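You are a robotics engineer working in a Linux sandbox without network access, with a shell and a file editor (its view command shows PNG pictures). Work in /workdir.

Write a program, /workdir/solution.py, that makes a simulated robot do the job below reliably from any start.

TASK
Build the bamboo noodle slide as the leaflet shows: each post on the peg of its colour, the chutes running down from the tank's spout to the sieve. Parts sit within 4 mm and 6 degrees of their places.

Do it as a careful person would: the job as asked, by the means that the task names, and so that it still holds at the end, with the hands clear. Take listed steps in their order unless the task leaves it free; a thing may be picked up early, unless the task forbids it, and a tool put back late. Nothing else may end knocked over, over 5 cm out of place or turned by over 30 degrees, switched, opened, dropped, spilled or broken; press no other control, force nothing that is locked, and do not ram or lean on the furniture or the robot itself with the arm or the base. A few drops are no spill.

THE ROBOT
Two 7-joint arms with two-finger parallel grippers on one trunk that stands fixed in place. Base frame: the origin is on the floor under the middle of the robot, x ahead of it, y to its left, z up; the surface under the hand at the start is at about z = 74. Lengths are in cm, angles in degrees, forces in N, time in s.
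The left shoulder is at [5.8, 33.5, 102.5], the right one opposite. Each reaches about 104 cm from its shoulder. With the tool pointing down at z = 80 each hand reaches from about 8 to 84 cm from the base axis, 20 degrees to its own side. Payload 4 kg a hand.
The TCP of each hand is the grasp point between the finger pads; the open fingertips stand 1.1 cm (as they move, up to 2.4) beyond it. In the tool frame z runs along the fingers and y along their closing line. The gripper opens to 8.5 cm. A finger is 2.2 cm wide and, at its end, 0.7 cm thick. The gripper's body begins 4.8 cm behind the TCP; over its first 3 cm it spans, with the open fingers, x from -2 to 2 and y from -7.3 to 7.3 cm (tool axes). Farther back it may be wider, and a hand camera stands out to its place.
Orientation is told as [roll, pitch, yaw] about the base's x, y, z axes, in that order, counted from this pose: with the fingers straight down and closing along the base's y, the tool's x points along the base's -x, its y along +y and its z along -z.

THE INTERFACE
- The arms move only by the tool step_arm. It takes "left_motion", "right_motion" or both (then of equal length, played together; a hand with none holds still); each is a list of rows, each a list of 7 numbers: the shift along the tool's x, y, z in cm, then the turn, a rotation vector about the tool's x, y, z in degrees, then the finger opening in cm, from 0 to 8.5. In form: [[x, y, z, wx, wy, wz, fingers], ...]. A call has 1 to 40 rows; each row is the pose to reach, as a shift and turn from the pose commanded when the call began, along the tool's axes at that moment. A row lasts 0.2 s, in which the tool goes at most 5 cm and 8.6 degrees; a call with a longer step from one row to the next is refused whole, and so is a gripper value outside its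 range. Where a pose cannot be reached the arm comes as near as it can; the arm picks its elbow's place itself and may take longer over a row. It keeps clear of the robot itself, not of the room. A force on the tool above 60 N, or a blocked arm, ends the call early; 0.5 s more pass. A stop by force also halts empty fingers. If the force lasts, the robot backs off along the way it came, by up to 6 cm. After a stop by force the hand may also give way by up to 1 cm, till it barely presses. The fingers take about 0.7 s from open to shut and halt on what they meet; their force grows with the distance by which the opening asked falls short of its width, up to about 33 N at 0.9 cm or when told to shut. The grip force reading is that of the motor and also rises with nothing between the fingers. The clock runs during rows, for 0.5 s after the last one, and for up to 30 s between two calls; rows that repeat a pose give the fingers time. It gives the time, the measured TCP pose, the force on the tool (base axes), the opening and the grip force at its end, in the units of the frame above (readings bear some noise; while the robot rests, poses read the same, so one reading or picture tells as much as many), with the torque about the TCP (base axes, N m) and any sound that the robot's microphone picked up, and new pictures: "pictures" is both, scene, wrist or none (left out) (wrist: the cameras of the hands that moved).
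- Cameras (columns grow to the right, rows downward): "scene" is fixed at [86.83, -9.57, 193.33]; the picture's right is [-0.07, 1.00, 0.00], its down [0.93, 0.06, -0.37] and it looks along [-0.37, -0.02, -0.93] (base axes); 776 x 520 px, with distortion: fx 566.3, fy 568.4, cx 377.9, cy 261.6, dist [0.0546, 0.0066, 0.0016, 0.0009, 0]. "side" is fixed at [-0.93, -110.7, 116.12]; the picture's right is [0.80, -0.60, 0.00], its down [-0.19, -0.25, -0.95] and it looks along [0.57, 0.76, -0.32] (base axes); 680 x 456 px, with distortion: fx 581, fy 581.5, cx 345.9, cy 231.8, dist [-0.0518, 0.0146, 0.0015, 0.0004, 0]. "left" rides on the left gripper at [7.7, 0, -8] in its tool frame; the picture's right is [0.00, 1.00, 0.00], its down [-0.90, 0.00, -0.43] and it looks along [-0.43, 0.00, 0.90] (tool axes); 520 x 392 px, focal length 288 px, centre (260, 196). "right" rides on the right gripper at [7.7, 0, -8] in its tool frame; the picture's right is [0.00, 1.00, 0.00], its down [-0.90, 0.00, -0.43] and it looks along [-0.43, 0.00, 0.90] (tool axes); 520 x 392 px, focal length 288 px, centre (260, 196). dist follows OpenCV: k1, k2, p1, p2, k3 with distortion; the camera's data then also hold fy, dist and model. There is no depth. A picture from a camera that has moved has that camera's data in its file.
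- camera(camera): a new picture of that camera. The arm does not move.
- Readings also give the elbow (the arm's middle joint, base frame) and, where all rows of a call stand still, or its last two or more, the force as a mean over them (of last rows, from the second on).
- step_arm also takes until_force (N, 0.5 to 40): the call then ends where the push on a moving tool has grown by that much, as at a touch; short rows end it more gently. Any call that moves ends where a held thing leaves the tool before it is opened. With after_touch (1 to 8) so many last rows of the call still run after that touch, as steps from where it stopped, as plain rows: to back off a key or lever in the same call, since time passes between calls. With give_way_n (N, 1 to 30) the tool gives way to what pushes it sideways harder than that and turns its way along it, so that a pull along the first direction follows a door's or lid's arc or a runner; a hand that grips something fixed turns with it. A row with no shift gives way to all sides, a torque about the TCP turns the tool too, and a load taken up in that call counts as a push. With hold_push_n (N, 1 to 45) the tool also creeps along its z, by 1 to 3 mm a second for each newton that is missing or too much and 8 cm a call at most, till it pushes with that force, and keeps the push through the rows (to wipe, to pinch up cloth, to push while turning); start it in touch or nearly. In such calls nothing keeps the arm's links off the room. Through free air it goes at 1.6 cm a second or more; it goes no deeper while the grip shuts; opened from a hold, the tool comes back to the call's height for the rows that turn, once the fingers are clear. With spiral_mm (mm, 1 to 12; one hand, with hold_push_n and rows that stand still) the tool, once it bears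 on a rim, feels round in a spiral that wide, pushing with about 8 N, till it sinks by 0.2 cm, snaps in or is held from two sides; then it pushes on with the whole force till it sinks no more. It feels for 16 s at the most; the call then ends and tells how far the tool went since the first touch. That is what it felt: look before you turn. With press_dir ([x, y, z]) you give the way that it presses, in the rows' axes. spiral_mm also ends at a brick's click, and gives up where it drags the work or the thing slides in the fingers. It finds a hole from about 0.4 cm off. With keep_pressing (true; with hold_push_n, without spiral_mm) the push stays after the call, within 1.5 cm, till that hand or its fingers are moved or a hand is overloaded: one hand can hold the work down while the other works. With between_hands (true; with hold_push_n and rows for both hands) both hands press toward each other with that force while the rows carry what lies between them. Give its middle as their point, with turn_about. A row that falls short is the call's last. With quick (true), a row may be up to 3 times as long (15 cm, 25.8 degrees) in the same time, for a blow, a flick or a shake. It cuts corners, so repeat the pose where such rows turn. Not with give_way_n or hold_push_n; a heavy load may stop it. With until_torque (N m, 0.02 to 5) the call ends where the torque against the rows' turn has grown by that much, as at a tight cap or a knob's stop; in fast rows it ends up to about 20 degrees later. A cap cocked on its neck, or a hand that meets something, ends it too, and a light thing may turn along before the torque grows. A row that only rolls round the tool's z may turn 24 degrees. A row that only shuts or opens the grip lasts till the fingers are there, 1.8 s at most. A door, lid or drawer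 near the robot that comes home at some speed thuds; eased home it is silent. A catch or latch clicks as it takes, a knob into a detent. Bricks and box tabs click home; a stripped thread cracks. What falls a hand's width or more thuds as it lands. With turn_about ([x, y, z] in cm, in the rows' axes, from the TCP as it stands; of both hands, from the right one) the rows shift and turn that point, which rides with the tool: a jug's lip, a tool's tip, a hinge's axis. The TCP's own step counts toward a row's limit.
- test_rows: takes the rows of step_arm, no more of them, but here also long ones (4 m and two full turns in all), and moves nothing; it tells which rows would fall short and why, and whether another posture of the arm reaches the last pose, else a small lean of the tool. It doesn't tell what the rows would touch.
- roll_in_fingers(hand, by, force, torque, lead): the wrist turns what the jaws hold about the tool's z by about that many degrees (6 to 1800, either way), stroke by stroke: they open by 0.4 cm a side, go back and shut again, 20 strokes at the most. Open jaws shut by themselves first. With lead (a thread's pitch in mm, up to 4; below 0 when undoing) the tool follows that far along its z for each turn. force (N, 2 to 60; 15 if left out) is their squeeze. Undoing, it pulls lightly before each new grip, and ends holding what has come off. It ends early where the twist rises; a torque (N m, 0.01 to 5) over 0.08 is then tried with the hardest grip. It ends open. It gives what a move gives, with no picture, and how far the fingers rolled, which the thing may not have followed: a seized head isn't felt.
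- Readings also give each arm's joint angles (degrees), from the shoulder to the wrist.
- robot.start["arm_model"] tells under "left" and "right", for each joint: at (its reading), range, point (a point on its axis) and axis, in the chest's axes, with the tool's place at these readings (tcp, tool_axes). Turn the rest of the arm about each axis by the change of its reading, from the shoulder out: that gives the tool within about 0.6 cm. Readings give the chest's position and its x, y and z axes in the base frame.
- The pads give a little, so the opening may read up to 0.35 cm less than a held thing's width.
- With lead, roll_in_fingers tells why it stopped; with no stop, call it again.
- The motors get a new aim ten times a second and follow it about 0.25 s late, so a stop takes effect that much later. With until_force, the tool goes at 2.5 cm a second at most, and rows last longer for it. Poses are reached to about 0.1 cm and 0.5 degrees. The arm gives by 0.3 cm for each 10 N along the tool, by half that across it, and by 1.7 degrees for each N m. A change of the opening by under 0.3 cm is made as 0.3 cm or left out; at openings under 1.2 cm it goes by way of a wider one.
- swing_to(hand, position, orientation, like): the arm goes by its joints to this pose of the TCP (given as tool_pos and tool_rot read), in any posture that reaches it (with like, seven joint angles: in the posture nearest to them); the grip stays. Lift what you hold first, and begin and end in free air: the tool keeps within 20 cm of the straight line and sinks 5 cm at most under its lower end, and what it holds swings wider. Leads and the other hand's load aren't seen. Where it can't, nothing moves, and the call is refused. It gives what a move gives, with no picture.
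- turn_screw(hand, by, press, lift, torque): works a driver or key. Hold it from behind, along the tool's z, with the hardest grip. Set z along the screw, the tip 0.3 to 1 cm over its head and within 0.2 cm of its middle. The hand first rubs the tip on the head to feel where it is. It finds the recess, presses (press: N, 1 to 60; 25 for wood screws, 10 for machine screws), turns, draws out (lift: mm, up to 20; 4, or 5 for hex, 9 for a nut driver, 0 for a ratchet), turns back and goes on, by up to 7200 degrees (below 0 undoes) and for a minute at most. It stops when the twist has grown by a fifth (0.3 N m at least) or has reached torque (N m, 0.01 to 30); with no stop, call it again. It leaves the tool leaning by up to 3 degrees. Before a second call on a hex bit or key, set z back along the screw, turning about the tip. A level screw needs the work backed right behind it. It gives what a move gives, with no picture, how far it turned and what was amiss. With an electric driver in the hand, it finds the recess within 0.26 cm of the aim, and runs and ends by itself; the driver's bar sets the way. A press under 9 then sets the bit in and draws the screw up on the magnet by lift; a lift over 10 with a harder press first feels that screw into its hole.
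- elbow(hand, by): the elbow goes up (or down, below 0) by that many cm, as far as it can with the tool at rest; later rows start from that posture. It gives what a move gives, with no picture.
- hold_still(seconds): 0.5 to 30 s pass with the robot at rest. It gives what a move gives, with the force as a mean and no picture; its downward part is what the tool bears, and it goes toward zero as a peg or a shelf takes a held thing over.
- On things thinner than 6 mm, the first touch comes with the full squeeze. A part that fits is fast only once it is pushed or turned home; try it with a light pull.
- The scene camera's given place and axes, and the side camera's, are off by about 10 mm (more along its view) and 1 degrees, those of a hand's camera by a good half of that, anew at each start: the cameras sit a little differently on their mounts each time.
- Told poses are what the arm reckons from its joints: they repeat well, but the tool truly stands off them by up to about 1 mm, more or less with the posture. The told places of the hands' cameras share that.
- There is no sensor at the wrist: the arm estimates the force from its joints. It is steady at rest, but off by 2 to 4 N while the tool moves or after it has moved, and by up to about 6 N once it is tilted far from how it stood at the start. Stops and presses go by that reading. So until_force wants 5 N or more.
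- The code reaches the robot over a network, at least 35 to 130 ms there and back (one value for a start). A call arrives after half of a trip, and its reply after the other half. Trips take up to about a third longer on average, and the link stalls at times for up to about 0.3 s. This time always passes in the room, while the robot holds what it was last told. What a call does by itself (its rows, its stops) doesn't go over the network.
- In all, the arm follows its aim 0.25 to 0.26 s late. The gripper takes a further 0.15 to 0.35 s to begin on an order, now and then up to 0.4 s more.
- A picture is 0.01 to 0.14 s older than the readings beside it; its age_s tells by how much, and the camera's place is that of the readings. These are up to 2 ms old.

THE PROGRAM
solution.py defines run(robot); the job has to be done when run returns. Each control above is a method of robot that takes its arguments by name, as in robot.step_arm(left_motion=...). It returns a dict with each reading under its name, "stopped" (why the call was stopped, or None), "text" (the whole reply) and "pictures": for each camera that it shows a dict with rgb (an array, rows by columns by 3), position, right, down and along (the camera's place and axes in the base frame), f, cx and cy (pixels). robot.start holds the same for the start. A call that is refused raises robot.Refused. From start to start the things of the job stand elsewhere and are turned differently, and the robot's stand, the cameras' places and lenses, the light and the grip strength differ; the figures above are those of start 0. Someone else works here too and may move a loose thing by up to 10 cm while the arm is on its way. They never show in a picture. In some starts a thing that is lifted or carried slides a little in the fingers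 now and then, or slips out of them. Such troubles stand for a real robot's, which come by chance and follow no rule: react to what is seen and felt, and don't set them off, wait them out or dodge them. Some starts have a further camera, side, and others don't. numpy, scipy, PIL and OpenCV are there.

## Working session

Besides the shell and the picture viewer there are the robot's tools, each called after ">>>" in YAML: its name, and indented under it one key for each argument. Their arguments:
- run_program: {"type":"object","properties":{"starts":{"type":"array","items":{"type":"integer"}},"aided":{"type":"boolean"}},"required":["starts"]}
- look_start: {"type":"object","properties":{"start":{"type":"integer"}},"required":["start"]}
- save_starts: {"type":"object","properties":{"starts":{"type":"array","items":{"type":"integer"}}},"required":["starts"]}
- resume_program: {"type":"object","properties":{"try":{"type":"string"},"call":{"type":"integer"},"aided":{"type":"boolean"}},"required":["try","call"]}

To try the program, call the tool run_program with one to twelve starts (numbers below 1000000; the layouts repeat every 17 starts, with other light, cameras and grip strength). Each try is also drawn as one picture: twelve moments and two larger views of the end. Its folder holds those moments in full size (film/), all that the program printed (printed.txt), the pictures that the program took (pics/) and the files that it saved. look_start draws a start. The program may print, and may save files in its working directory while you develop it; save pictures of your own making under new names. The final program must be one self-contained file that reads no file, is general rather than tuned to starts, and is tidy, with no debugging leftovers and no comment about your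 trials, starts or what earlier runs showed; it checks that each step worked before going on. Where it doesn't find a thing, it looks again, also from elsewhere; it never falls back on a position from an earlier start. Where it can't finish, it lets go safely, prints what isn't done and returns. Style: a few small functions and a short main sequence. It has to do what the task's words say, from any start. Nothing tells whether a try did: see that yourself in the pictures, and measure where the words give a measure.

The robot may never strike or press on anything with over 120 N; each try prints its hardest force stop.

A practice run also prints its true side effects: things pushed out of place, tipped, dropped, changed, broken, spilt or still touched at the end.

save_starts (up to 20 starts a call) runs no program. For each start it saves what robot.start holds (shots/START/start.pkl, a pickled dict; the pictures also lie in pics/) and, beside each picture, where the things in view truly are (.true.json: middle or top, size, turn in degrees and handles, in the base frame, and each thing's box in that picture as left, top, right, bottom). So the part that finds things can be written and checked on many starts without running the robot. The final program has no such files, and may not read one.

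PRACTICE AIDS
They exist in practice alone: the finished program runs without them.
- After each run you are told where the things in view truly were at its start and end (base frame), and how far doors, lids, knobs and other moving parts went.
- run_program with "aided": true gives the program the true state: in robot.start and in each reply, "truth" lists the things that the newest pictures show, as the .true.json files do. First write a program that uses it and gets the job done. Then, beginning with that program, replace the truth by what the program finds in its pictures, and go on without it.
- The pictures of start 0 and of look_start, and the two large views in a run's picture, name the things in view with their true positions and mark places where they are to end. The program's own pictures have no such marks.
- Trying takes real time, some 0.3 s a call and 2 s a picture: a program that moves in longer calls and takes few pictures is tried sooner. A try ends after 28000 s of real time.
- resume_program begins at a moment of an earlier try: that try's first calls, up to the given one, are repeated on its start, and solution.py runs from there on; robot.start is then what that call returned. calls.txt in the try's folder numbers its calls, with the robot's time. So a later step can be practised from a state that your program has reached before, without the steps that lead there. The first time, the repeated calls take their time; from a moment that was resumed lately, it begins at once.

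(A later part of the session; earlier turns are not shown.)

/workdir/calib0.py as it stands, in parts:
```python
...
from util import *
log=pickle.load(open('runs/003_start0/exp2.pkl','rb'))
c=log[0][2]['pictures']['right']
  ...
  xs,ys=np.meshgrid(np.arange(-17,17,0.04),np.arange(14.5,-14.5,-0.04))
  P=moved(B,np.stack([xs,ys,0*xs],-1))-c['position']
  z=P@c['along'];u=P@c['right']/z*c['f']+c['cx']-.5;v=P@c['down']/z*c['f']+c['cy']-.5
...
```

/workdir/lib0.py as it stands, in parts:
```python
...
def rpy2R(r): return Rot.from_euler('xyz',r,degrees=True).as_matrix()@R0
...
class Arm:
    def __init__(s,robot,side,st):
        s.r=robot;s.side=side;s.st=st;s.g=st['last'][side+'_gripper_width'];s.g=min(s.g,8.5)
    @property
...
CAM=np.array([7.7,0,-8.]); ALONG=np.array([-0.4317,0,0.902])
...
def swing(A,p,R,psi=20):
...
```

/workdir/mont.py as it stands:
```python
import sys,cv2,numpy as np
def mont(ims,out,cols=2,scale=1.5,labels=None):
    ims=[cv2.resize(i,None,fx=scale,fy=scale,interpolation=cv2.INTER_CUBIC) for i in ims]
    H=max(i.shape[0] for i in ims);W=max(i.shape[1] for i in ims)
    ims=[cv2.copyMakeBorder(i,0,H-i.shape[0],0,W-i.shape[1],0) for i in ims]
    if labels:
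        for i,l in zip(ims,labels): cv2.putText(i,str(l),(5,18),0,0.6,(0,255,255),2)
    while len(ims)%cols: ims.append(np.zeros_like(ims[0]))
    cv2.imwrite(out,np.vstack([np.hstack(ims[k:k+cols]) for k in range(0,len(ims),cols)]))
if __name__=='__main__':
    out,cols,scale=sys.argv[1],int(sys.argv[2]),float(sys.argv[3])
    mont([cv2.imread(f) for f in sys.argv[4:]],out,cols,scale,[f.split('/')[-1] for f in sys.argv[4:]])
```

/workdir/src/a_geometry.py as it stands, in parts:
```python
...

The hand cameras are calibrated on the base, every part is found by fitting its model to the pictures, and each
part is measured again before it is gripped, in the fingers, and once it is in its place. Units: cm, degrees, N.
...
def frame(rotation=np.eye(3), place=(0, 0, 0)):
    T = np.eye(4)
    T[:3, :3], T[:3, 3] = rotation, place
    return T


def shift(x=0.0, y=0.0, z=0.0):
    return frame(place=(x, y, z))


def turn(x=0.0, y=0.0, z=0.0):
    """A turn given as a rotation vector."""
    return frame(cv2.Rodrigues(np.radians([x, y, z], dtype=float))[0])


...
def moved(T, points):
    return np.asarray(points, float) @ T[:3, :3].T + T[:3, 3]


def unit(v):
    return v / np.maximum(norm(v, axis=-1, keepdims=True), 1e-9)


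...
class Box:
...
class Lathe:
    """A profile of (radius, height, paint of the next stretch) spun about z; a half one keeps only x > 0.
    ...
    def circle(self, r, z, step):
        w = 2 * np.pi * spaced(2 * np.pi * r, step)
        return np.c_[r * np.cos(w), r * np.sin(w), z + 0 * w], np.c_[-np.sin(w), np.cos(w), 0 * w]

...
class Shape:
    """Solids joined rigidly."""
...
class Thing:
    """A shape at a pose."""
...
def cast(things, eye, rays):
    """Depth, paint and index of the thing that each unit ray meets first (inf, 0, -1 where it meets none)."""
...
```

View /workdir/v/r0.png

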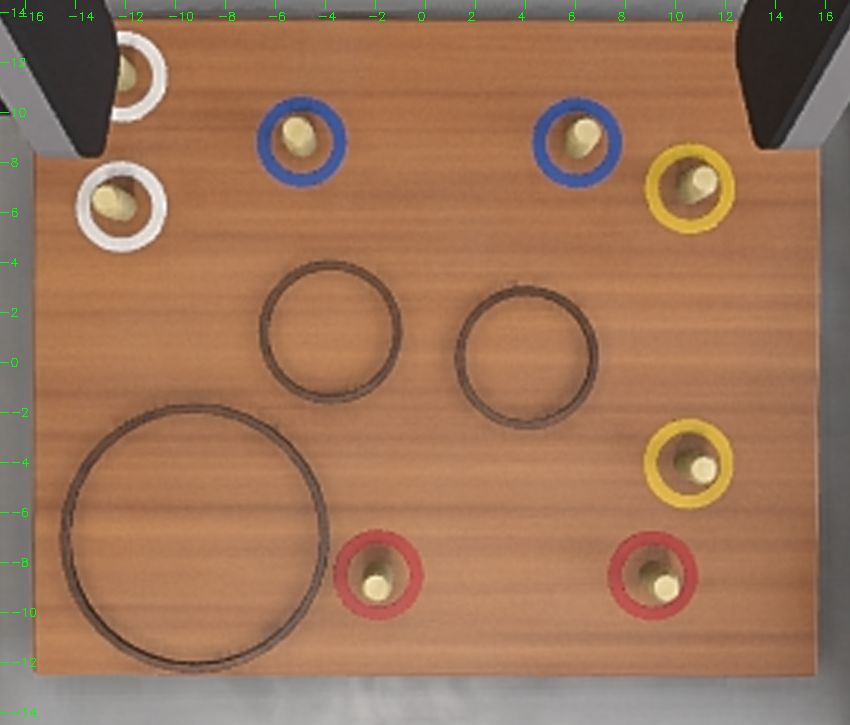

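```bash
cd /workdir; cat > shapes_dev.py <<'EOF'
exec(open('src/a_geometry.py').read())
GREEN,PALE,WOOD,BOARD,DARK,RED,YELLOW,BLUE,WHITE,COPPER,BLACK,GREY,TRAY=range(1,14)
SH=16
I=np.eye(4)
P=dict(bx=31.6,by=26.4,bh=1.6,ri=1.25,ro=1.8,pr=.55,pr2=.4,ph=1.8,pc=1.5,
 w0x=-12.2,w0y=10.86,w1x=-12.2,w1y=5.66,b0x=-5.0,b0y=8.22,b1x=6.0,b1y=8.22,y0x=10.53,y0y=6.38,y1x=10.53,y1y=-4.62,r0x=9.05,r0y=-9.06,r1x=-1.95,r1y=-9.06,
 c0x=-3.8,c0y=.62,c1x=4.0,c1y=-.38,tx=-9.26,ty=-7.6,cri=2.55,cro=2.85,tri=5.03,tro=5.33,rh=.2,
 r=1.15,rb=1.2,b0=.4,b1=1.5,tr=.52,tr2=.38,th=1.2,tc=.3,
 cl0=-9.2,cl1=9.8,cz=4.25,cs=4.0,cR=2.05,cr=1.75,cw=.3,lr=1.25,
 kR=2.8,kr=2.35,kz0=2.4,kz1=8.0,kf=3.,bz=3.7,bR=.95,br=.65,bl=4.55,bs=0.,kl=1.25,klh=1.8,kbx=1.9,kby=7.4,kbz0=1.8,kbz1=2.4,
 lR=2.9,lp=2.2,lz0=.7,lz1=1.2,lk=.8,lh=2.6,
 uR=2.8,ur=2.5,ub=2.2,uh=4.6,uf=.5,
 tR=4.6,tr_=3.95,tb=4.3,tH=4.2,tf=.7,tbi=3.7,
 sR=4.5,sr=3.5,sH=3.2,sz=2.6,sb=2.4,so=4.0,
 pR=.6,pL=5.2)
def ring(x,y,z,ri,ro,h,paint): return Lathe(shift(x,y,z),[(ro,0,paint),(ro,h,paint),(ri,h,paint),(ri,0)])
def base(p):
    z=p['bh'];s=[Box(shift(z=z/2),(p['bx'],p['by'],z),BOARD)]
    for k,c in (('w',WHITE),('b',BLUE),('y',YELLOW),('r',RED)):
        for j in '01':
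            x,y=p[k+j+'x'],p[k+j+'y']
            s.append(Lathe(shift(x,y,z+.01),[(p['ro'],0,c),(p['ri'],0)]))
            s.append(Lathe(shift(x,y,z),[(p['pr'],0,PALE),(p['pr'],p['pc'],PALE),(p['pr2'],p['ph'],PALE),(0,p['ph'])]))
    s+=[ring(p['c0x'],p['c0y'],z,p['cri'],p['cro'],p['rh'],DARK),ring(p['c1x'],p['c1y'],z,p['cri'],p['cro'],p['rh'],DARK),ring(p['tx'],p['ty'],z,p['tri'],p['tro'],p['rh'],DARK)]
    return s
def post(H,c):
    def f(p):
        r=p['r'];h=H-p['th']
        return [Lathe(I,[(0,0,PALE),(r,0,GREEN),(r,p['b0'],c),(p['rb'],p['b0'],c),(p['rb'],p['b1'],c),(r,p['b1'],GREEN),(r,h,PALE),(p['tr'],h,PALE),(p['tr'],H-p['tc'],PALE),(p['tr2'],H,PALE),(0,H)])]
    return f
def chute(p):
    F=shift(z=p['cz'])@turn(y=90+p['cs']);a,b,R,r,w=p['cl0'],p['cl1'],p['cR'],p['cr'],p['cw']
    s=[Lathe(F,[(0,a,PALE),(R,a,GREEN),(R,b,PALE),(r,b,PALE),(r,a+w,PALE),(0,a+w)],half=True)]
    for sg in(-1,1): s.append(Box(F@shift(0.005,sg*(R+r)/2,(a+b)/2),(.01,R-r,b-a),PALE))
    s.append(Box(F@shift(0.005,0,a+w/2),(.01,2*r,w),PALE))
    for x in(-5.5,5.5):
        h=p['cz']-x*np.tan(np.radians(p['cs']))-1.9
        s.append(Lathe(shift(x),[(0,0,GREEN),(p['lr'],0,GREEN),(p['lr'],h,GREEN),(0,h)]))
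    return s
def tank(p):
    s=[Lathe(I,[(0,p['kz0'],GREEN),(p['kR'],p['kz0'],GREEN),(p['kR'],p['kz1'],PALE),(p['kr'],p['kz1'],PALE+SH),(p['kr'],p['kf'],PALE+SH),(0,p['kf'])])]
    s.append(Lathe(shift(z=p['bz'])@turn(y=90+p['bs']),[(p['bR'],2.6,COPPER),(p['bR'],p['bl'],COPPER),(p['br'],p['bl'],COPPER),(p['br'],2.6)]))
    s.append(Box(shift(z=(p['kbz0']+p['kbz1'])/2),(p['kbx'],p['kby'],p['kbz1']-p['kbz0']),PALE))
    for y in(-2.6,2.6): s.append(Lathe(shift(y=y),[(0,0,GREEN),(p['kl'],0,GREEN),(p['kl'],p['klh'],GREEN),(0,p['klh'])]))
    return s
def lid(p): return [Lathe(I,[(0,0,PALE),(p['lp'],0,PALE),(p['lp'],p['lz0'],PALE),(p['lR'],p['lz0'],PALE),(p['lR'],p['lz1'],PALE),(p['lk'],p['lz1'],DARK),(p['lk'],p['lh'],DARK),(0,p['lh'])])]
def cup(p): return [Lathe(I,[(0,0,WHITE),(p['ub'],0,WHITE+SH),(p['uR'],p['uh'],WHITE),(p['ur'],p['uh'],WHITE+SH),(p['ub']-.3,p['uf'],WHITE+SH),(0,p['uf'])])]
def tub(p): return [Lathe(I,[(0,0,WOOD),(p['tb'],0,WOOD+SH),(p['tR'],p['tH'],WOOD),(p['tr_'],p['tH'],WOOD+SH),(p['tbi'],p['tf'],WOOD+SH),(0,p['tf'])])]
def sieve(p): return [Lathe(I,[(0,0,PALE+SH),(p['sb'],0,PALE+SH),(p['so'],p['sz'],PALE),(p['sR'],p['sz'],PALE),(p['sR'],p['sH'],PALE),(p['sr'],p['sH'],PALE+SH),(p['sb']-.3,.4,PALE+SH),(0,.4)])]
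def spout(p): L=p['pL']/2;return [Lathe(turn(y=90),[(0,-L,PALE),(p['pR'],-L,PALE),(p['pR'],L,PALE),(0,L)])]
MAKE=dict(base=base,red=post(5,RED),yellow=post(8.8,YELLOW),blue=post(12.6,BLUE),white=post(16,WHITE),chute=chute,tank=tank,lid=lid,cup=cup,tub=tub,sieve=sieve,spout=spout)
def fingers(w):
    c=np.clip((w/2-.57)/5.75,-1,1);th=np.arccos(c);tip=1.1+5.75*(np.sin(th)-.765);s=[]
    def link(a,b,thick,wide):
        a,b=np.array(a),np.array(b);d=b-a
        return shift(0,*(a+b)/2)@turn(x=-np.degrees(np.arctan2(d[0],d[1]))),(wide,thick,norm(d)+thick*.6)
    ph=th-np.radians(56.8);kn=(3.06+3.17*np.cos(ph),-8.35+3.17*np.sin(ph))
    parts=[(shift(0,w/2+.35,tip-1.875),(2.2,.7,3.75)),(shift(0,w/2+1.05,tip-2.3),(2.2,.8,3.0)),(shift(0,w/2+1.55,tip-4.8),(3.0,2.9,2.1)),
      link((1.32,-7.75),(w/2+.75,tip-4.45),1.3,3.9),link((w/2+2.4,tip-5.1),kn,1.4,2.8)]
    for T,size in parts:
        for f in (I,turn(z=180)): s.append(Box(f@T,size,BLACK))
    s.append(Box(shift(z=-7.8),(4,7.5,6),BLACK))
    return s
EOF
cat > fitshape.py <<'EOF'
import pickle,sys
exec(open('shapes_dev.py').read())
from mont import mont
class V:
    def __init__(s,c,side,w):
        s.rgb=c['rgb'].astype('f4');s.side=side;s.f,s.cx,s.cy=c['f'],c['cx']-.5,c['cy']-.5;s.w=w
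        R=np.array([c['right'],c['down'],c['along']]).T;U,_,Vt=np.linalg.svd(R);s.told=frame(U@Vt,c['position'])
    def T(s,p): return s.told@shift(*[p[s.side+k] for k in 'xyz'])@turn(*[p[s.side+k] for k in 'abc'])
    def tool(s): return s.told@inv(CAMT)
    def proj(s,X,p):
        Y=moved(inv(s.T(p)),X);return Y[:,:2]/Y[:,2:]*s.f+(s.cx,s.cy)
    def rays(s,uv,p): return unit(np.c_[(uv-(s.cx,s.cy))/s.f,np.ones(len(uv))])@s.T(p)[:3,:3].T
CAMT=frame(np.array([[0,1,0],[-.902,0,-.4317],[-.4317,0,.902]]).T,(7.7,0,-8))
def pose(p,n): return shift(*[p[n+'.'+k] for k in 'xyz'])@turn(p[n+'.a'],p[n+'.b'],0)@turn(z=p[n+'.c'])
def edges(solids,T,eye):
    X=[];D=[]
    for s in solids:
        W=T@s.T;x,d=s.edges(moved(inv(W),eye),.3137);X.append(moved(W,x));D.append(d@W[:3,:3].T)
    return np.vstack(X),np.vstack(D)
def match(v,name,kind,p,things,rng):
    eye=v.T(p)[:3,3];X,D=edges(things[name].shape.solids,pose(p,name),eye)
    uv=v.proj(X,p);t=unit(v.proj(X+.01*D,p)-uv);n=np.c_[t[:,1],-t[:,0]]
    ok=(uv>6).all(1)&(uv<(514,386)).all(1)&(moved(inv(v.T(p)),X)[:,2]>3);ix=np.flatnonzero(ok)
    if len(ix)<10:return None
    uv,n,X=uv[ix],n[ix],X[ix]
    al=list(things.values())+[Thing(Shape('f',fingers(v.w),3),v.tool())]
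    da,pa,oa=cast(al,eye,v.rays(uv-.15*n,p));db,pb,ob=cast(al,eye,v.rays(uv+.15*n,p))
    dark=cv2.dilate((cv2.blur(v.rgb,(5,5)).max(2)<45).astype('u1'),np.ones((5,5)))
    ok=((pa!=pb)|(oa!=ob))&(np.minimum(da,db)>norm(X-eye,axis=1)-.5)&(pa!=BLACK)&(pb!=BLACK)
    for e in(-8,8): ok&=cast(al[-1:],eye,v.rays(uv+e*n,p))[1]==0
    ix,uv,n=ix[ok],uv[ok],n[ok]
    if len(ix)<10:return None
    ts=np.arange(-rng-1,rng+1.01,.25);S=(uv[:,None]+ts[None,:,None]*n[:,None]).astype('f4')
    pr=cv2.remap(cv2.GaussianBlur(v.rgb,(0,0),.6),S[...,0],S[...,1],cv2.INTER_CUBIC)
    G=norm(pr[:,4:]-pr[:,:-4],axis=2);tt=ts[2:-2]
    pk=np.zeros_like(G);pk[:,1:-1]=(G[:,1:-1]>=G[:,2:])&(G[:,1:-1]>=G[:,:-2])
    sc=np.sqrt(G)*pk*np.exp(-.5*(tt/rng*1.5)**2);k=sc.argmax(1).clip(1,len(tt)-2);r=np.arange(len(k))
    a,b,c=G[r,k-1],G[r,k],G[r,k+1];off=tt[k]+.25*np.clip(.5*(a-c)/np.minimum(a-2*b+c,-1e-6),-.5,.5)
    ok=(b>9)&(sc.max(1)>0)
    return ix[ok],n[ok],(uv+off[:,None]*n)[ok],uv
def fit(p,inst,pairs,free,rngs,sig={}):
    p0=dict(p)
    for rng in rngs:
        things={n:Thing(Shape(k,MAKE[k](p),2),pose(p,n)) for n,k in inst.items()}
        M=[(v,n,m) for v,n in pairs if (m:=match(v,n,inst[n],p,things,rng))]
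        def res(q,key=None,base=None):
            sol={};out=[]
            for j,(v,n,m) in enumerate(M):
                if key and (('.' in key and key.split('.')[0]!=n) or (key[:-1] in('left','right') and key[:-1]!=v.side) or (key in P and key not in USES[inst[n]])): out.append(base[j]);continue
                if inst[n] not in sol: sol[inst[n]]=MAKE[inst[n]](q)
                X,_=edges(sol[inst[n]],pose(q,n),v.T(q)[:3,3])
                out.append(((v.proj(X[m[0].clip(0,len(X)-1)],q)-m[2])*m[1]).sum(1))
            return out
        r0=res(p);r=np.concatenate(r0);J=np.array([(np.concatenate(res({**p,k:p[k]+1e-5},k,r0))-r)/1e-5 for k in free]).T
        J[np.abs(J)>1e3]=0
        s=np.array([sig.get(k,2 if k[-1] in 'abc' and(k not in P) or k in('cs','bs') else .5) for k in free]);x0=np.array([p[k]-p0[k] for k in free]);dx=np.zeros(len(free))
        for it in range(6):
            w=1/(1+((r+J@dx)/(.3+rng*.1))**2);H=J.T@(J*w[:,None])+np.diag(1/s**2);dx=np.linalg.solve(H,-(J.T@(w*r)+x0/s**2))
        for k,d in zip(free,dx):p[k]+=d
    print('n',len(r),'mad',np.median(abs(r)).round(3));sd=np.sqrt(np.diag(inv(H)))
    print(' '.join(f'{k}={p[k]:.2f}'+(f'(±{e:.2f})' if e>.06 else '') for k,e in zip(free,sd)))
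class Spy(dict):
    def __getitem__(s,k): s.used.add(k);return dict.__getitem__(s,k)
USES={}
for k,f in MAKE.items(): q=Spy(P);q.used=set();f(q);USES[k]=q.used
def overlay(v,names,p,inst,Z=4,pad=12,crop=True):
    things={n:Thing(Shape(k,MAKE[k](p),2),pose(p,n)) for n,k in inst.items()}
    im=cv2.resize(v.rgb[:,:,::-1].astype('u1'),None,fx=Z,fy=Z,interpolation=cv2.INTER_CUBIC);al=[]
    for n in names:
        m=match(v,n,inst[n],p,things,2)
        if m:
            al.append(m[3])
            for u in m[3]: cv2.circle(im,tuple(((u+.5)*Z-.5).round().astype(int)),1,(255,0,255),-1)
    if al and crop:
        al=np.vstack(al);a=((al.min(0)-pad).clip(0)*Z).astype(int);b=((al.max(0)+pad)*Z).astype(int);im=im[a[1]:b[1],a[0]:b[0]]
    return im[::-1,::-1].copy()
log=pickle.load(open('runs/003_start0/exp2.pkl','rb'))
vs=[V(o['pictures'][s],s,8.5) for n,s,o in log]
vs5=[V(c,s,8.5) for n,s,c,o in pickle.load(open('runs/005_start0/exp.pkl','rb'))[:-1]]
vs4=[V(c,s,o[s+'_gripper_width']) for n,s,c,o in pickle.load(open('runs/004_start0/exp.pkl','rb'))]
def six(n,ks='xyzabc'): return [n+'.'+k for k in ks]
EOF
cat > fs1.py <<'EOF'
exec(open('fitshape.py').read())
p=dict(P)
for s in('left','right'):
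    for k in 'xyzabc':p[s+k]=0.
inst={}
def add(n,k,x,y,z,c=0,a=0,b=0):
    inst[n]=k
    for kk,v in zip('xyzabc',(x,y,z,a,b,c)):p[n+'.'+kk]=float(v)
add('base','base',48.6,-19.4,74,-91)
R=[vs[i] for i in (0,1,2,3,4,5,7,8,9)]+vs5[5:8]+[vs4[2]]
L=vs5[12:15]
fit(p,inst,[(v,'base') for v in R],['right'+k for k in 'xyzabc']+six('base','xyc'),[10,8,6,4,3,2])
fit(p,inst,[(v,'base') for v in L],['left'+k for k in 'xyzabc'],[12,10,8,6,4,3,2])
sh=[k for k in sorted(USES['base']) if k not in('bh',)]
fit(p,inst,[(v,'base') for v in R+L],[s+k for s in('left','right') for k in 'xyzabc']+six('base','xyzc')+sh,[3,2,2])
pickle.dump((p,inst),open('p1.pkl','wb'))
mont([overlay(vs[9],['base'],p,inst,3,crop=False)[:800],overlay(vs5[12],['base'],p,inst,4)],'v/a.png',1,1)
EOF
time python3 fs1.py
```

```text
n 18569 mad 0.336
rightx=0.09 righty=-0.43 rightz=-0.09 righta=0.26 rightb=-0.00 rightc=-0.08 base.x=48.59 base.y=-19.30 base.c=-90.97
n 4674 mad 0.272
leftx=-0.15 lefty=0.24 leftz=0.17 lefta=-0.25 leftb=0.55 leftc=0.31
n 22910 mad 0.204
leftx=-0.01 lefty=0.23 leftz=0.38 lefta=-0.24 leftb=0.36 leftc=0.33 rightx=0.12 righty=-0.47 rightz=0.05 righta=0.24 rightb=-0.04 rightc=-0.00 base.x=48.54 base.y=-19.32 base.z=73.95 base.c=-91.15 b0x=-5.03 b0y=8.26 b1x=5.98 b1y=8.26 bx=31.38 by=26.19 c0x=-3.84 c0y=0.68 c1x=3.97 c1y=-0.32 cri=2.48 cro=2.85 pc=1.50 ph=1.76 pr=0.59 pr2=0.49 r0x=9.08 r0y=-9.04 r1x=-1.92 r1y=-9.04 rh=0.22 ri=1.25 ro=1.79 tri=4.98 tro=5.35 tx=-9.24 ty=-7.54 w0x=-12.23 w0y=10.86 w1x=-12.23 w1y=5.66 y0x=10.50 y0y=6.45 y1x=10.50 y1y=-4.55
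real	0m18.843s
user	0m19.010s
sys	0m0.313s
```

View /workdir/v/a.png

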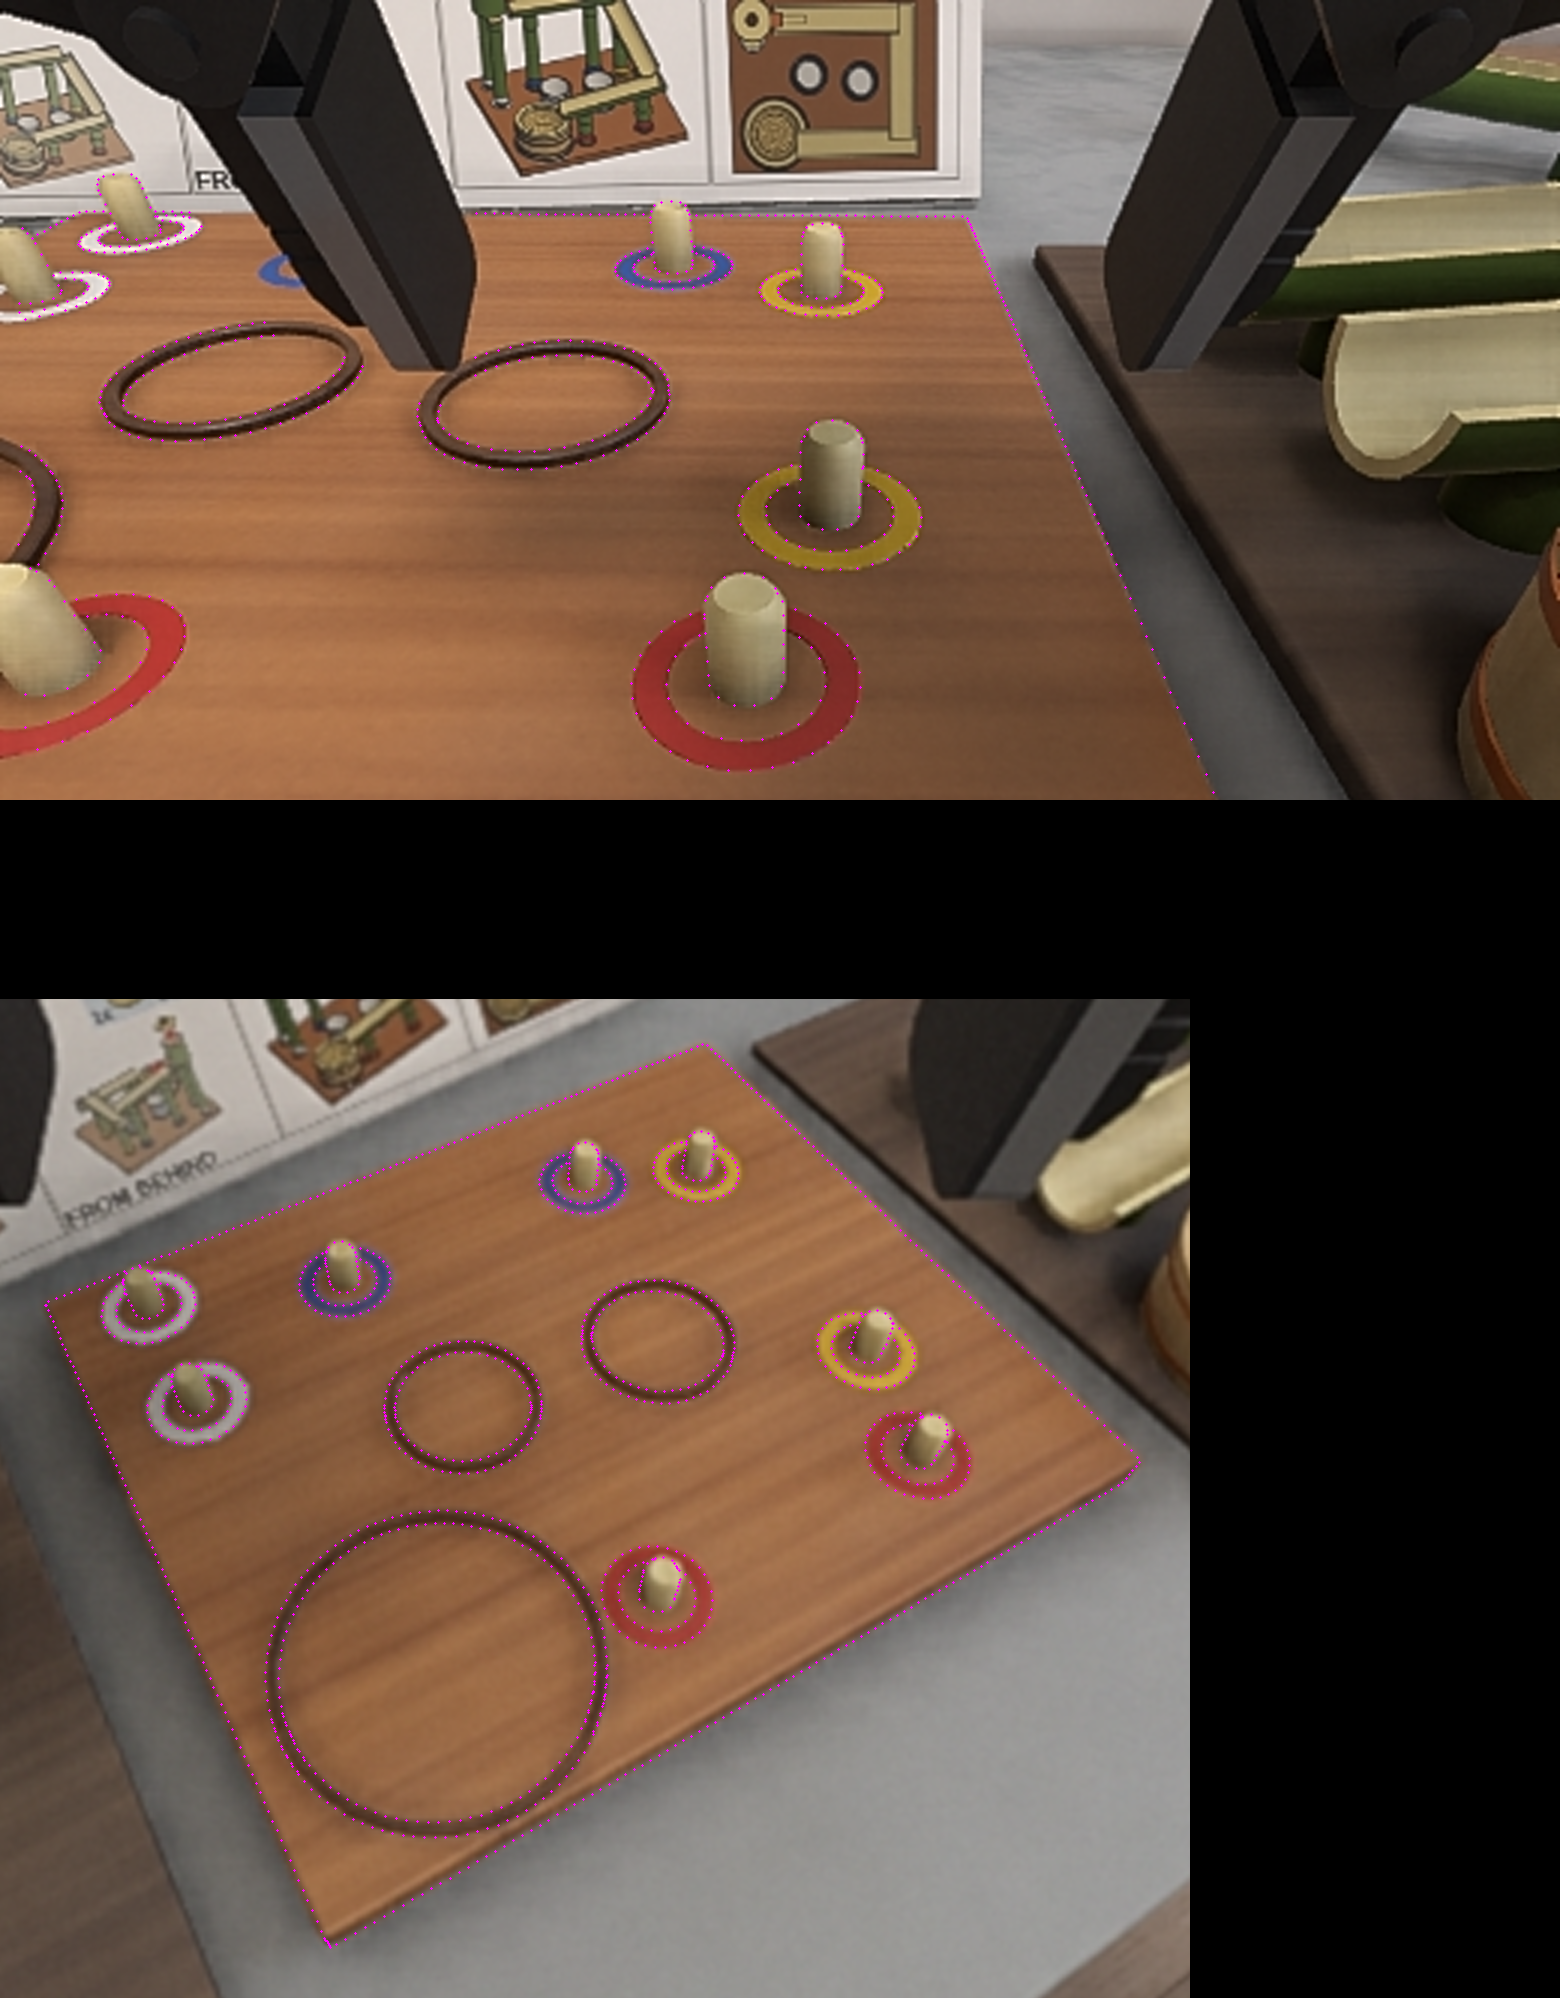

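```bash
cd /workdir; cat > fs2.py <<'EOF'
exec(open('fitshape.py').read())
p,inst=pickle.load(open('p1.pkl','rb'))
def add(n,k,x,y,z,c=0,a=0,b=0):
    inst[n]=k
    for kk,v in zip('xyzabc',(x,y,z,a,b,c)):p[n+'.'+kk]=float(v)
add('ch0','chute',44.6,-49.9,74.8,90);add('ch1','chute',51.4,-49.9,74.8,90);add('ch2','chute',73.85,-59.45,74,-122)
add('tub','tub',36.95,-44,74.8);add('sieve','sieve',34.6,-57.5,74.8)
add('r0','red',51,3,74.8);add('r1','red',37.2,14.3,74.8);add('y0','yellow',51,9.2,74.8);add('y1','yellow',61.6,36.2,74)
add('b0','blue',51,15.4,74.8);add('b1','blue',57.8,15.4,74.8);add('w0','white',51,21.6,74.8);add('w1','white',57.8,21.6,74.8)
add('lid','lid',49.2,30.4,74);add('cup','cup',43.2,11.7,74.8);add('spout','spout',54.3,5.4,75.4,-91)
add('tank','tank',36.0,24.9,74.4,-142,-5.5,-7)
R=vs[:18]+vs5[:8]+[vs4[2]];L=vs[18:]+vs5[8:15]
allv=R+L
def go(names,free,ks,rngs=(5,4,3,2,2),views=allv,first=(8,6,4)):
    pr=[(v,n) for v in views for n in names]
    po=[k for n in names for k in six(n,ks)]
    fit(p,inst,pr,po,first); fit(p,inst,pr,po+free,rngs)
go(['ch0','ch1','ch2'],sorted(USES['chute']),'xyc',views=vs[9:18]+vs5[:8])
go(['tub'],sorted(USES['tub']-{'tf','tbi'}),'xy',views=vs[9:15]+vs5[:8])
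go(['sieve'],['sR','sr','sH','sz','so','sb'],'xy',views=vs[9:15]+vs5[:8])
go(['r0','r1','y0','y1','b0','b1','w0','w1'],sorted(USES['red']),'xy',views=L[:8]+[vs4[10]])
go(['lid'],sorted(USES['lid']-{'lp'}),'xy',views=L)
go(['cup'],sorted(USES['cup']-{'uf'}),'xy',views=L+[vs4[10],vs4[11]])
go(['spout'],sorted(USES['spout']),'xyc',views=L)
go(['tank'],sorted(USES['tank']-{'kz1','kf'}),'xyzabc',views=L[:8]+[vs4[10],vs4[11]],first=(12,10,8,6,4))
pickle.dump((p,inst),open('p2.pkl','wb'))
mont([overlay(vs[16],['ch2'],p,inst,4),overlay(vs[15],['ch2'],p,inst,4)],'v/a.png',1,1)
mont([overlay(vs[11],['tub'],p,inst,4),overlay(vs[13],['sieve'],p,inst,4),overlay(vs[19],['tank'],p,inst,4),overlay(vs[20],['tank'],p,inst,4),overlay(vs[20],['lid'],p,inst,5),overlay(vs4[10],['r1'],p,inst,4)],'v/b.png',3,.75)
EOF
time python3 fs2.py
```

```text
n 8988 mad 0.549
ch0.x=44.63 ch0.y=-49.81 ch0.c=90.02 ch1.x=51.42 ch1.y=-49.80 ch1.c=90.11 ch2.x=73.71 ch2.y=-59.49 ch2.c=-121.41
n 9008 mad 0.178
ch0.x=44.66 ch0.y=-49.57 ch0.c=90.04 ch1.x=51.45 ch1.y=-49.56 ch1.c=90.03 ch2.x=73.68 ch2.y=-59.69 ch2.c=-121.49 cR=2.12 cl0=-9.49 cl1=9.56 cr=1.71 cs=3.98 cw=0.30(±0.50) cz=4.17 lr=1.23
n 2095 mad 1.091
tub.x=36.76 tub.y=-43.85
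n 1997 mad 0.6
tub.x=36.68 tub.y=-43.82 tH=4.10 tR=4.70 tb=4.44 tr_=4.15
n 1157 mad 1.092
sieve.x=34.37 sieve.y=-57.44
n 1045 mad 0.63
sieve.x=34.32 sieve.y=-57.41 sR=4.56 sr=3.56 sH=3.14 sz=2.75 so=3.86(±0.33) sb=2.37
n 4335 mad 0.573
r0.x=50.95 r0.y=3.09 r1.x=37.19 r1.y=14.38 y0.x=50.95 y0.y=9.28 y1.x=61.61 y1.y=36.33 b0.x=50.96 b0.y=15.50 b1.x=57.81 b1.y=15.53 w0.x=50.97 w0.y=21.69 w1.x=57.78 w1.y=21.73
n 4157 mad 0.379
r0.x=50.94 r0.y=3.11 r1.x=37.20 r1.y=14.42 y0.x=50.93 y0.y=9.29 y1.x=61.59 y1.y=36.33 b0.x=50.93 b0.y=15.50 b1.x=57.77 b1.y=15.52 w0.x=50.91 w0.y=21.72 w1.x=57.73 w1.y=21.73 b0=0.52 b1=1.78 r=1.18 rb=1.24 tc=0.29 th=1.09 tr=0.61 tr2=0.41
n 793 mad 0.468
lid.x=49.16 lid.y=30.49
n 1200 mad 0.224
lid.x=49.17 lid.y=30.49 lR=2.90 lh=2.48 lk=0.85 lz0=1.05 lz1=1.07
n 1510 mad 0.826
cup.x=43.23 cup.y=11.82
n 1485 mad 0.486
cup.x=43.20 cup.y=11.79 uR=2.82 ub=2.26 uh=4.44 ur=2.49
n 334 mad 0.567
spout.x=54.22 spout.y=5.49 spout.c=-90.33(±0.37)
n 327 mad 0.455
spout.x=54.21 spout.y=5.49 spout.c=-90.29(±0.39) pL=5.10 pR=0.55
n 1254 mad 0.886
tank.x=36.70 tank.y=25.04 tank.z=74.50 tank.a=-6.68(±0.10) tank.b=-5.87(±0.09) tank.c=-141.23(±0.16)
n 1334 mad 0.384
tank.x=36.65 tank.y=24.98 tank.z=74.55 tank.a=-7.00(±0.08) tank.b=-5.66(±0.08) tank.c=-141.63(±0.13) bR=0.96 bl=4.48 br=0.65(±0.50) bs=0.20(±1.24) bz=3.46(±0.08) kR=2.86 kbx=2.41 kby=7.56 kbz0=1.73 kbz1=1.77 kl=1.26 klh=1.69 kr=2.42 kz0=1.80
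real	0m33.800s
user	0m34.585s
sys	0m0.234s
```

View /workdir/v/b.png

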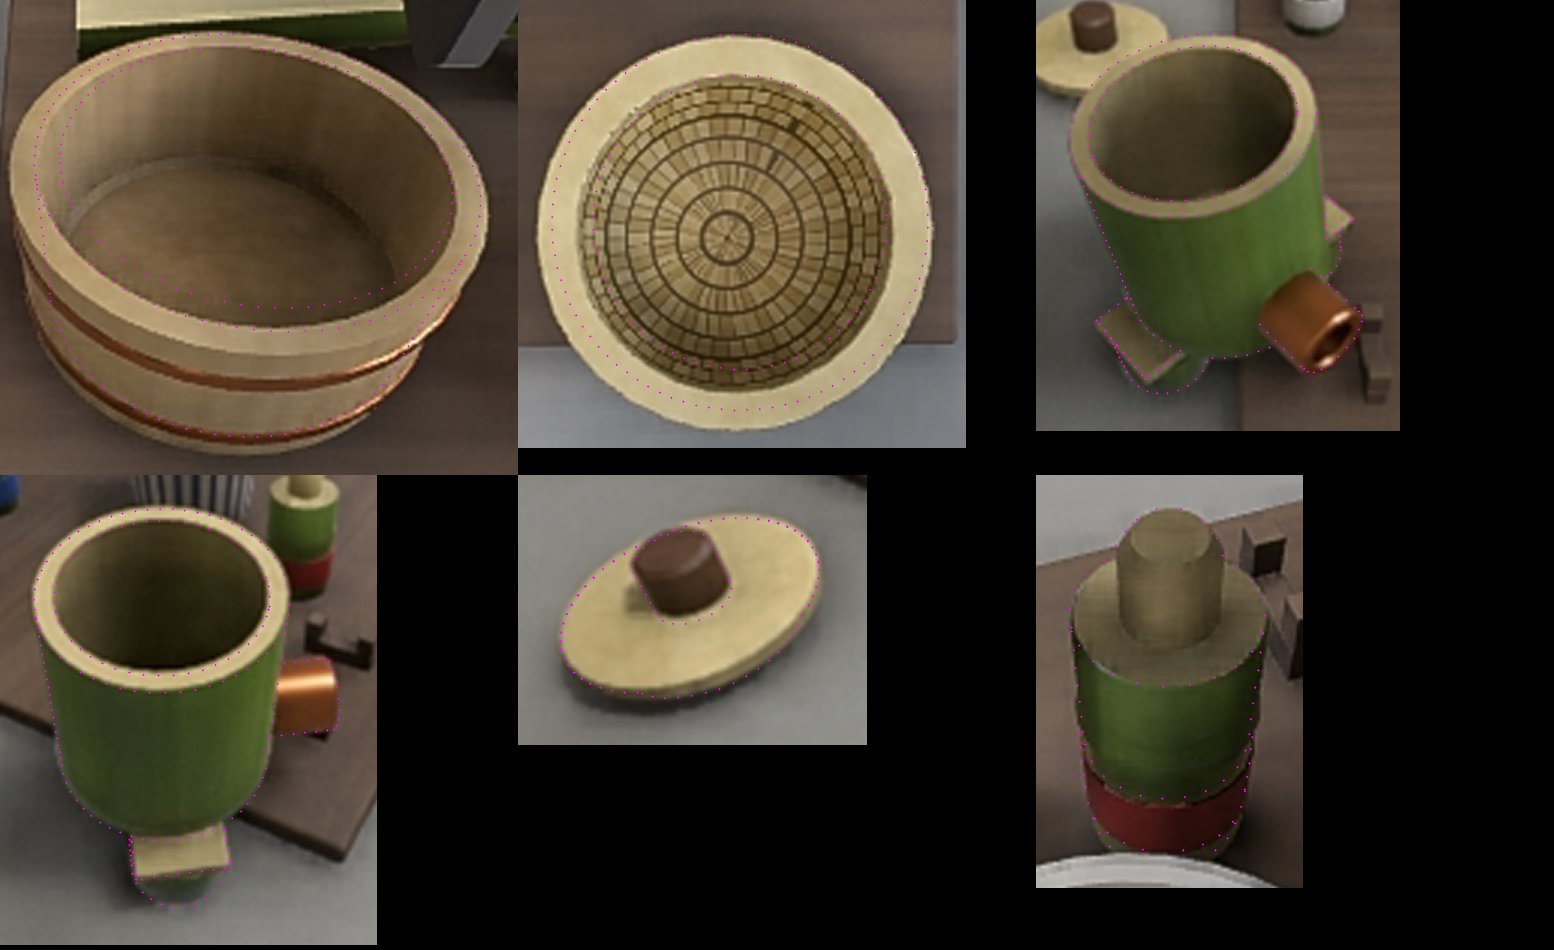

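View /workdir/v/a.png

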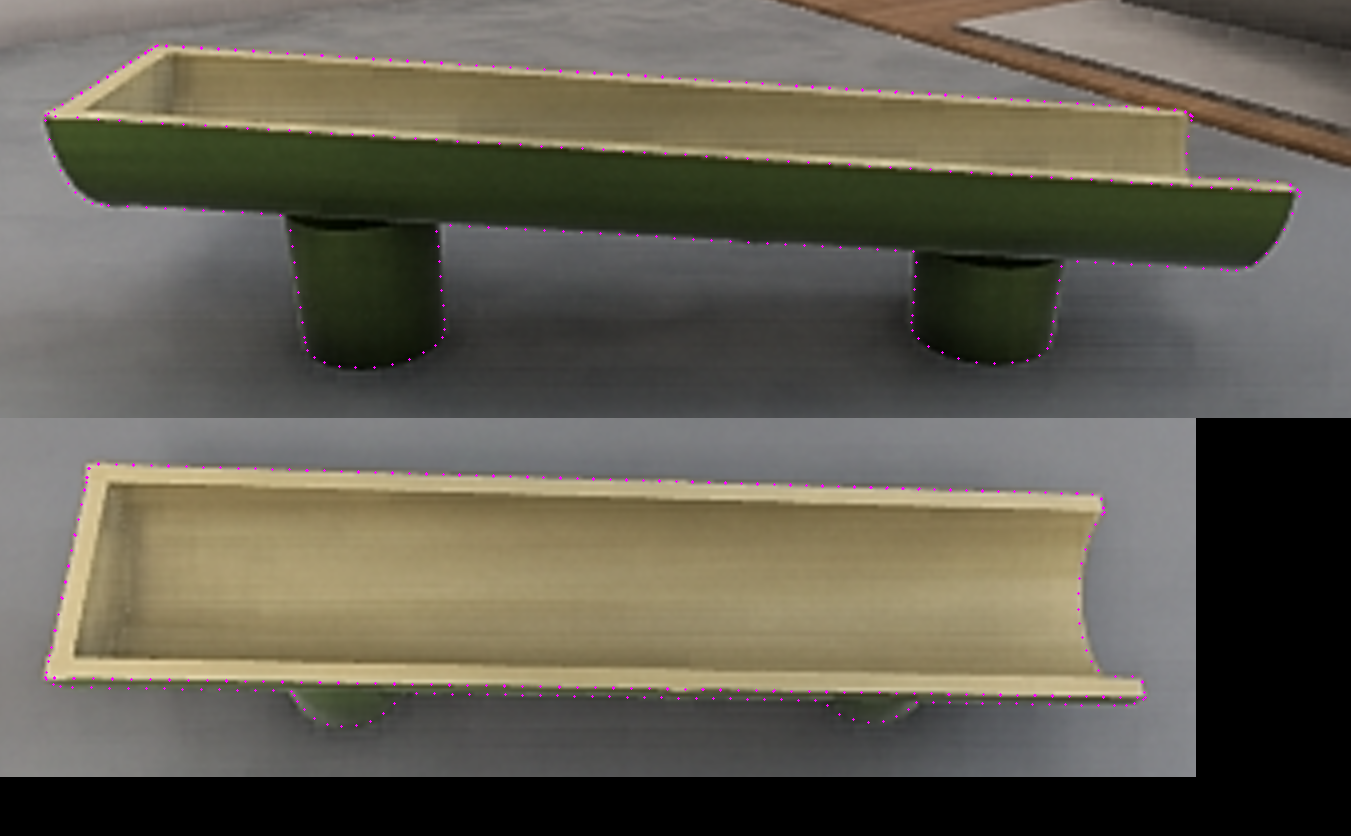

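```bash
cd /workdir; cat > fs3.py <<'EOF'
exec(open('fitshape.py').read())
p,inst=pickle.load(open('p2.pkl','rb'))
p.update(tR=5.1,tr_=4.45,tb=4.7,tH=4.3,tbi=4.1,sR=5.0,sr=4.0,so=4.4,sb=2.6)
def go(names,free,ks,views,rngs=(5,4,3,2,2),first=(6,4)):
    pr=[(v,n) for v in views for n in names]
    po=[k for n in names for k in six(n,ks)]
    fit(p,inst,pr,po,first); fit(p,inst,pr,po+free,rngs)
go(['tub'],sorted(USES['tub']-{'tf','tbi'}),'xy',views=vs[9:15]+vs5[:8])
go(['sieve'],['sR','sr','sH','sz','so','sb'],'xy',views=vs[9:15]+vs5[:8])
pickle.dump((p,inst),open('p3.pkl','wb'))
EOF
python3 fs3.py
cat lib0.py > solution.py; cat >> solution.py <<'EOF'
def run(robot):
    st={'last':robot.start}
    A=Arm(robot,'right',st); L=Arm(robot,'left',st)
    log=[]
    def shot(name,cam):
        c=robot.camera(camera=cam)['pictures'][cam]; log.append((name,cam,c,{k:v for k,v in st['last'].items() if k not in('pictures','truth')}))
        pickle.dump(log,open('exp.pkl','wb'))
    import builtins
    def q(X,*a):
        pr=builtins.print; builtins.print=lambda *a:None
        o=swing(X,*a); builtins.print=pr
        if o is None: print('refused',a[0])
    def show(H,O,name,p,yaw,w0,tilt=None,dz=0,dy=0):
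        R=rpy2R([0,0,yaw]) if tilt is None else tilt
        q(H,[p[0],p[1],108],R); H.go(H.p,g=w0); H.go([p[0],p[1],p[2]+4],R); H.go(p,R,step=1.5)
        o=H.go(p,R,g=0); print(name,o[H.side+'_gripper_width'],o[H.side+'_contact_force'])
        H.go([p[0],p[1],p[2]+3],R,step=1);H.go([p[0],p[1],110],R); shot(name+'own',H.side)
        sg=1 if O.side=='left' else -1
        P=np.array([45,-8*sg,112]); q(H,P,R)
        for el,z,d in((0,0,20),(32,0,19)):
            Ro=rpy2R([0,-(90+el-25.6),-90*sg]); c=P+[0,dy,-2+dz]-Ro@ALONG*d
            q(O,c-Ro@CAM,Ro); shot(name+str(el),O.side)
        q(O,[42,42*sg,112],rpy2R([0,0,-60]))
        q(H,[p[0],p[1],110],R); H.go([p[0],p[1],p[2]+3],R);H.go(p,R,step=1); H.go(p,R,g=w0); H.go([p[0],p[1],108],R)
    q(L,[42,42,112],rpy2R([0,0,-60]))
    show(A,L,'tub',[36.7-4.75,-43.8,74.8+4.3+.6],-90,2.5,dz=-1)
    show(A,L,'sieve',[34.3-4.5,-57.4,74.8+3.2+1.4],-90,3,dz=-1)
    show(A,L,'chute',[51.45,-49.56,74.8+4.2+1.0],-90,5.6)
    q(A,[42,-42,112],rpy2R([0,0,-60]))
    show(L,A,'lid',[49.17,30.49,74+1.3+2.4],-90,3.5)
    show(L,A,'tank',[36.65-.55,24.98+.7,74.5+6.5],-52,8.5,dz=-2)
    show(L,A,'post',[37.2,14.4,74.8+3.8],-70,4)
    show(L,A,'cup',[43.2,11.8,74.8+4.6],-30,7.5)
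EOF
```

```text
n 2551 mad 1.347
tub.x=36.51 tub.y=-43.64
n 2545 mad 0.194
tub.x=36.46 tub.y=-43.58 tH=4.10 tR=5.01 tb=4.66 tr_=4.38
n 1295 mad 1.51
sieve.x=34.10 sieve.y=-57.47
n 1296 mad 0.189
sieve.x=34.06 sieve.y=-57.29 sR=4.78 sr=3.84 sH=3.13 sz=2.38 so=4.34(±0.47) sb=2.55
```

>>> run_program:
  starts: [0]
  aided: true

```text
start 0: the program ran to its end; ended at 318 s after 135 calls; force stops 0; side effects: none; picture: runs/006_start0/film.png
truly, at the start (base frame, cm): noodle slide base middle [48.6, -19.4, 75.7], turned -91.0 degrees; red-banded bamboo post middle [51.0, 3.0, 77.3], turned -90.0 degrees; red-banded bamboo post middle [37.2, 14.3, 77.3], turned -138.0 degrees; yellow-banded bamboo post middle [51.0, 9.2, 79.2], turned -90.0 degrees; yellow-banded bamboo post middle [61.6, 36.2, 78.4], turned -4.0 degrees; blue-banded bamboo post middle [51.0, 15.4, 81.1], turned -90.0 degrees; blue-banded bamboo post middle [57.8, 15.4, 81.1], turned -90.0 degrees; white-banded bamboo post middle [51.0, 21.6, 82.8], turned -90.0 degrees; white-banded bamboo post middle [57.8, 21.6, 82.8], turned -90.0 degrees; bamboo chute middle [44.6, -49.6, 77.2], turned 90.0 degrees; bamboo chute middle [51.4, -49.6, 77.2], turned 90.0 degrees; bamboo chute middle [73.7, -59.7, 76.4], turned -122.0 degrees; bamboo water tank middle [35.6, 24.9, 78.5], turned -142.0 degrees; cane spout middle [54.3, 5.4, 75.4], turned -91.0 degrees; tank lid middle [49.2, 30.4, 75.3], turned -135.0 degrees; striped dipping cup middle [43.2, 11.7, 77.1], turned -90.0 degrees
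truly, at the end (base frame, cm): noodle slide base middle [48.6, -19.4, 75.7], turned -91.0 degrees; red-banded bamboo post middle [51.0, 3.0, 77.3], turned -90.0 degrees; red-banded bamboo post middle [37.3, 14.3, 77.3], turned -139.0 degrees; yellow-banded bamboo post middle [51.0, 9.2, 79.2], turned -90.0 degrees; yellow-banded bamboo post middle [61.6, 36.2, 78.4], turned -4.0 degrees; blue-banded bamboo post middle [51.0, 15.4, 81.1], turned -90.0 degrees; blue-banded bamboo post middle [57.8, 15.4, 81.1], turned -90.0 degrees; white-banded bamboo post middle [51.0, 21.6, 82.8], turned -90.0 degrees; white-banded bamboo post middle [57.8, 21.6, 82.8], turned -90.0 degrees; bamboo chute middle [44.6, -49.6, 77.2], turned 90.0 degrees; bamboo chute middle [51.4, -49.5, 77.2], turned 90.0 degrees; bamboo chute middle [73.7, -59.7, 76.4], turned -122.0 degrees; bamboo water tank middle [35.7, 24.8, 78.5], turned -142.0 degrees; cane spout middle [54.3, 5.4, 75.4], turned -91.0 degrees; tank lid middle [56.4, 29.0, 75.3], turned -136.0 degrees; striped dipping cup middle [43.2, 11.8, 77.1], turned -90.0 degrees
tub 0.93 [0.6, -1.2, 2.6]
refused [ 45.           1.0250604  107.48222727]
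sieve 1.07 [0.8, -0.3, 3.5]
refused [ 45.           1.0250604  107.48222727]
chute 4.14 [1.4, -1.3, -0.3]
refused [ 45.           1.0250604  108.48222727]
lid 0.0 [-1.2, 0.1, -0.3]
refused [ 45.          -1.0250604  108.48222727]
tank 5.81 [-2.0, 1.1, 2.7]
refused [ 45.          -1.0250604  106.48222727]
post 2.37 [-1.1, -0.2, -0.1]
refused [ 45.          -1.0250604  108.48222727]
cup 5.55 [-0.2, 0.0, 0.8]
refused [ 45.          -1.0250604  108.48222727]
```

```bash
cd /workdir; python3 -c "
import pickle
from mont import *
log=pickle.load(open('runs/006_start0/exp.pkl','rb'))
ims={n:c['rgb'][::-1,::-1,::-1].copy() for n,s,c,o in log}
ks=['tub0','sieve0','chute0','tank0','post0','cup0']
mont([ims[k][60:330,110:410] for k in ks],'v/a.png',3,1.75,ks)
ks=['tubown','sieveown','chuteown','tankown','lidown','cupown']
mont([ims[k] for k in ks],'v/b.png',3,1,ks)
"
```

```text
(no output)
```

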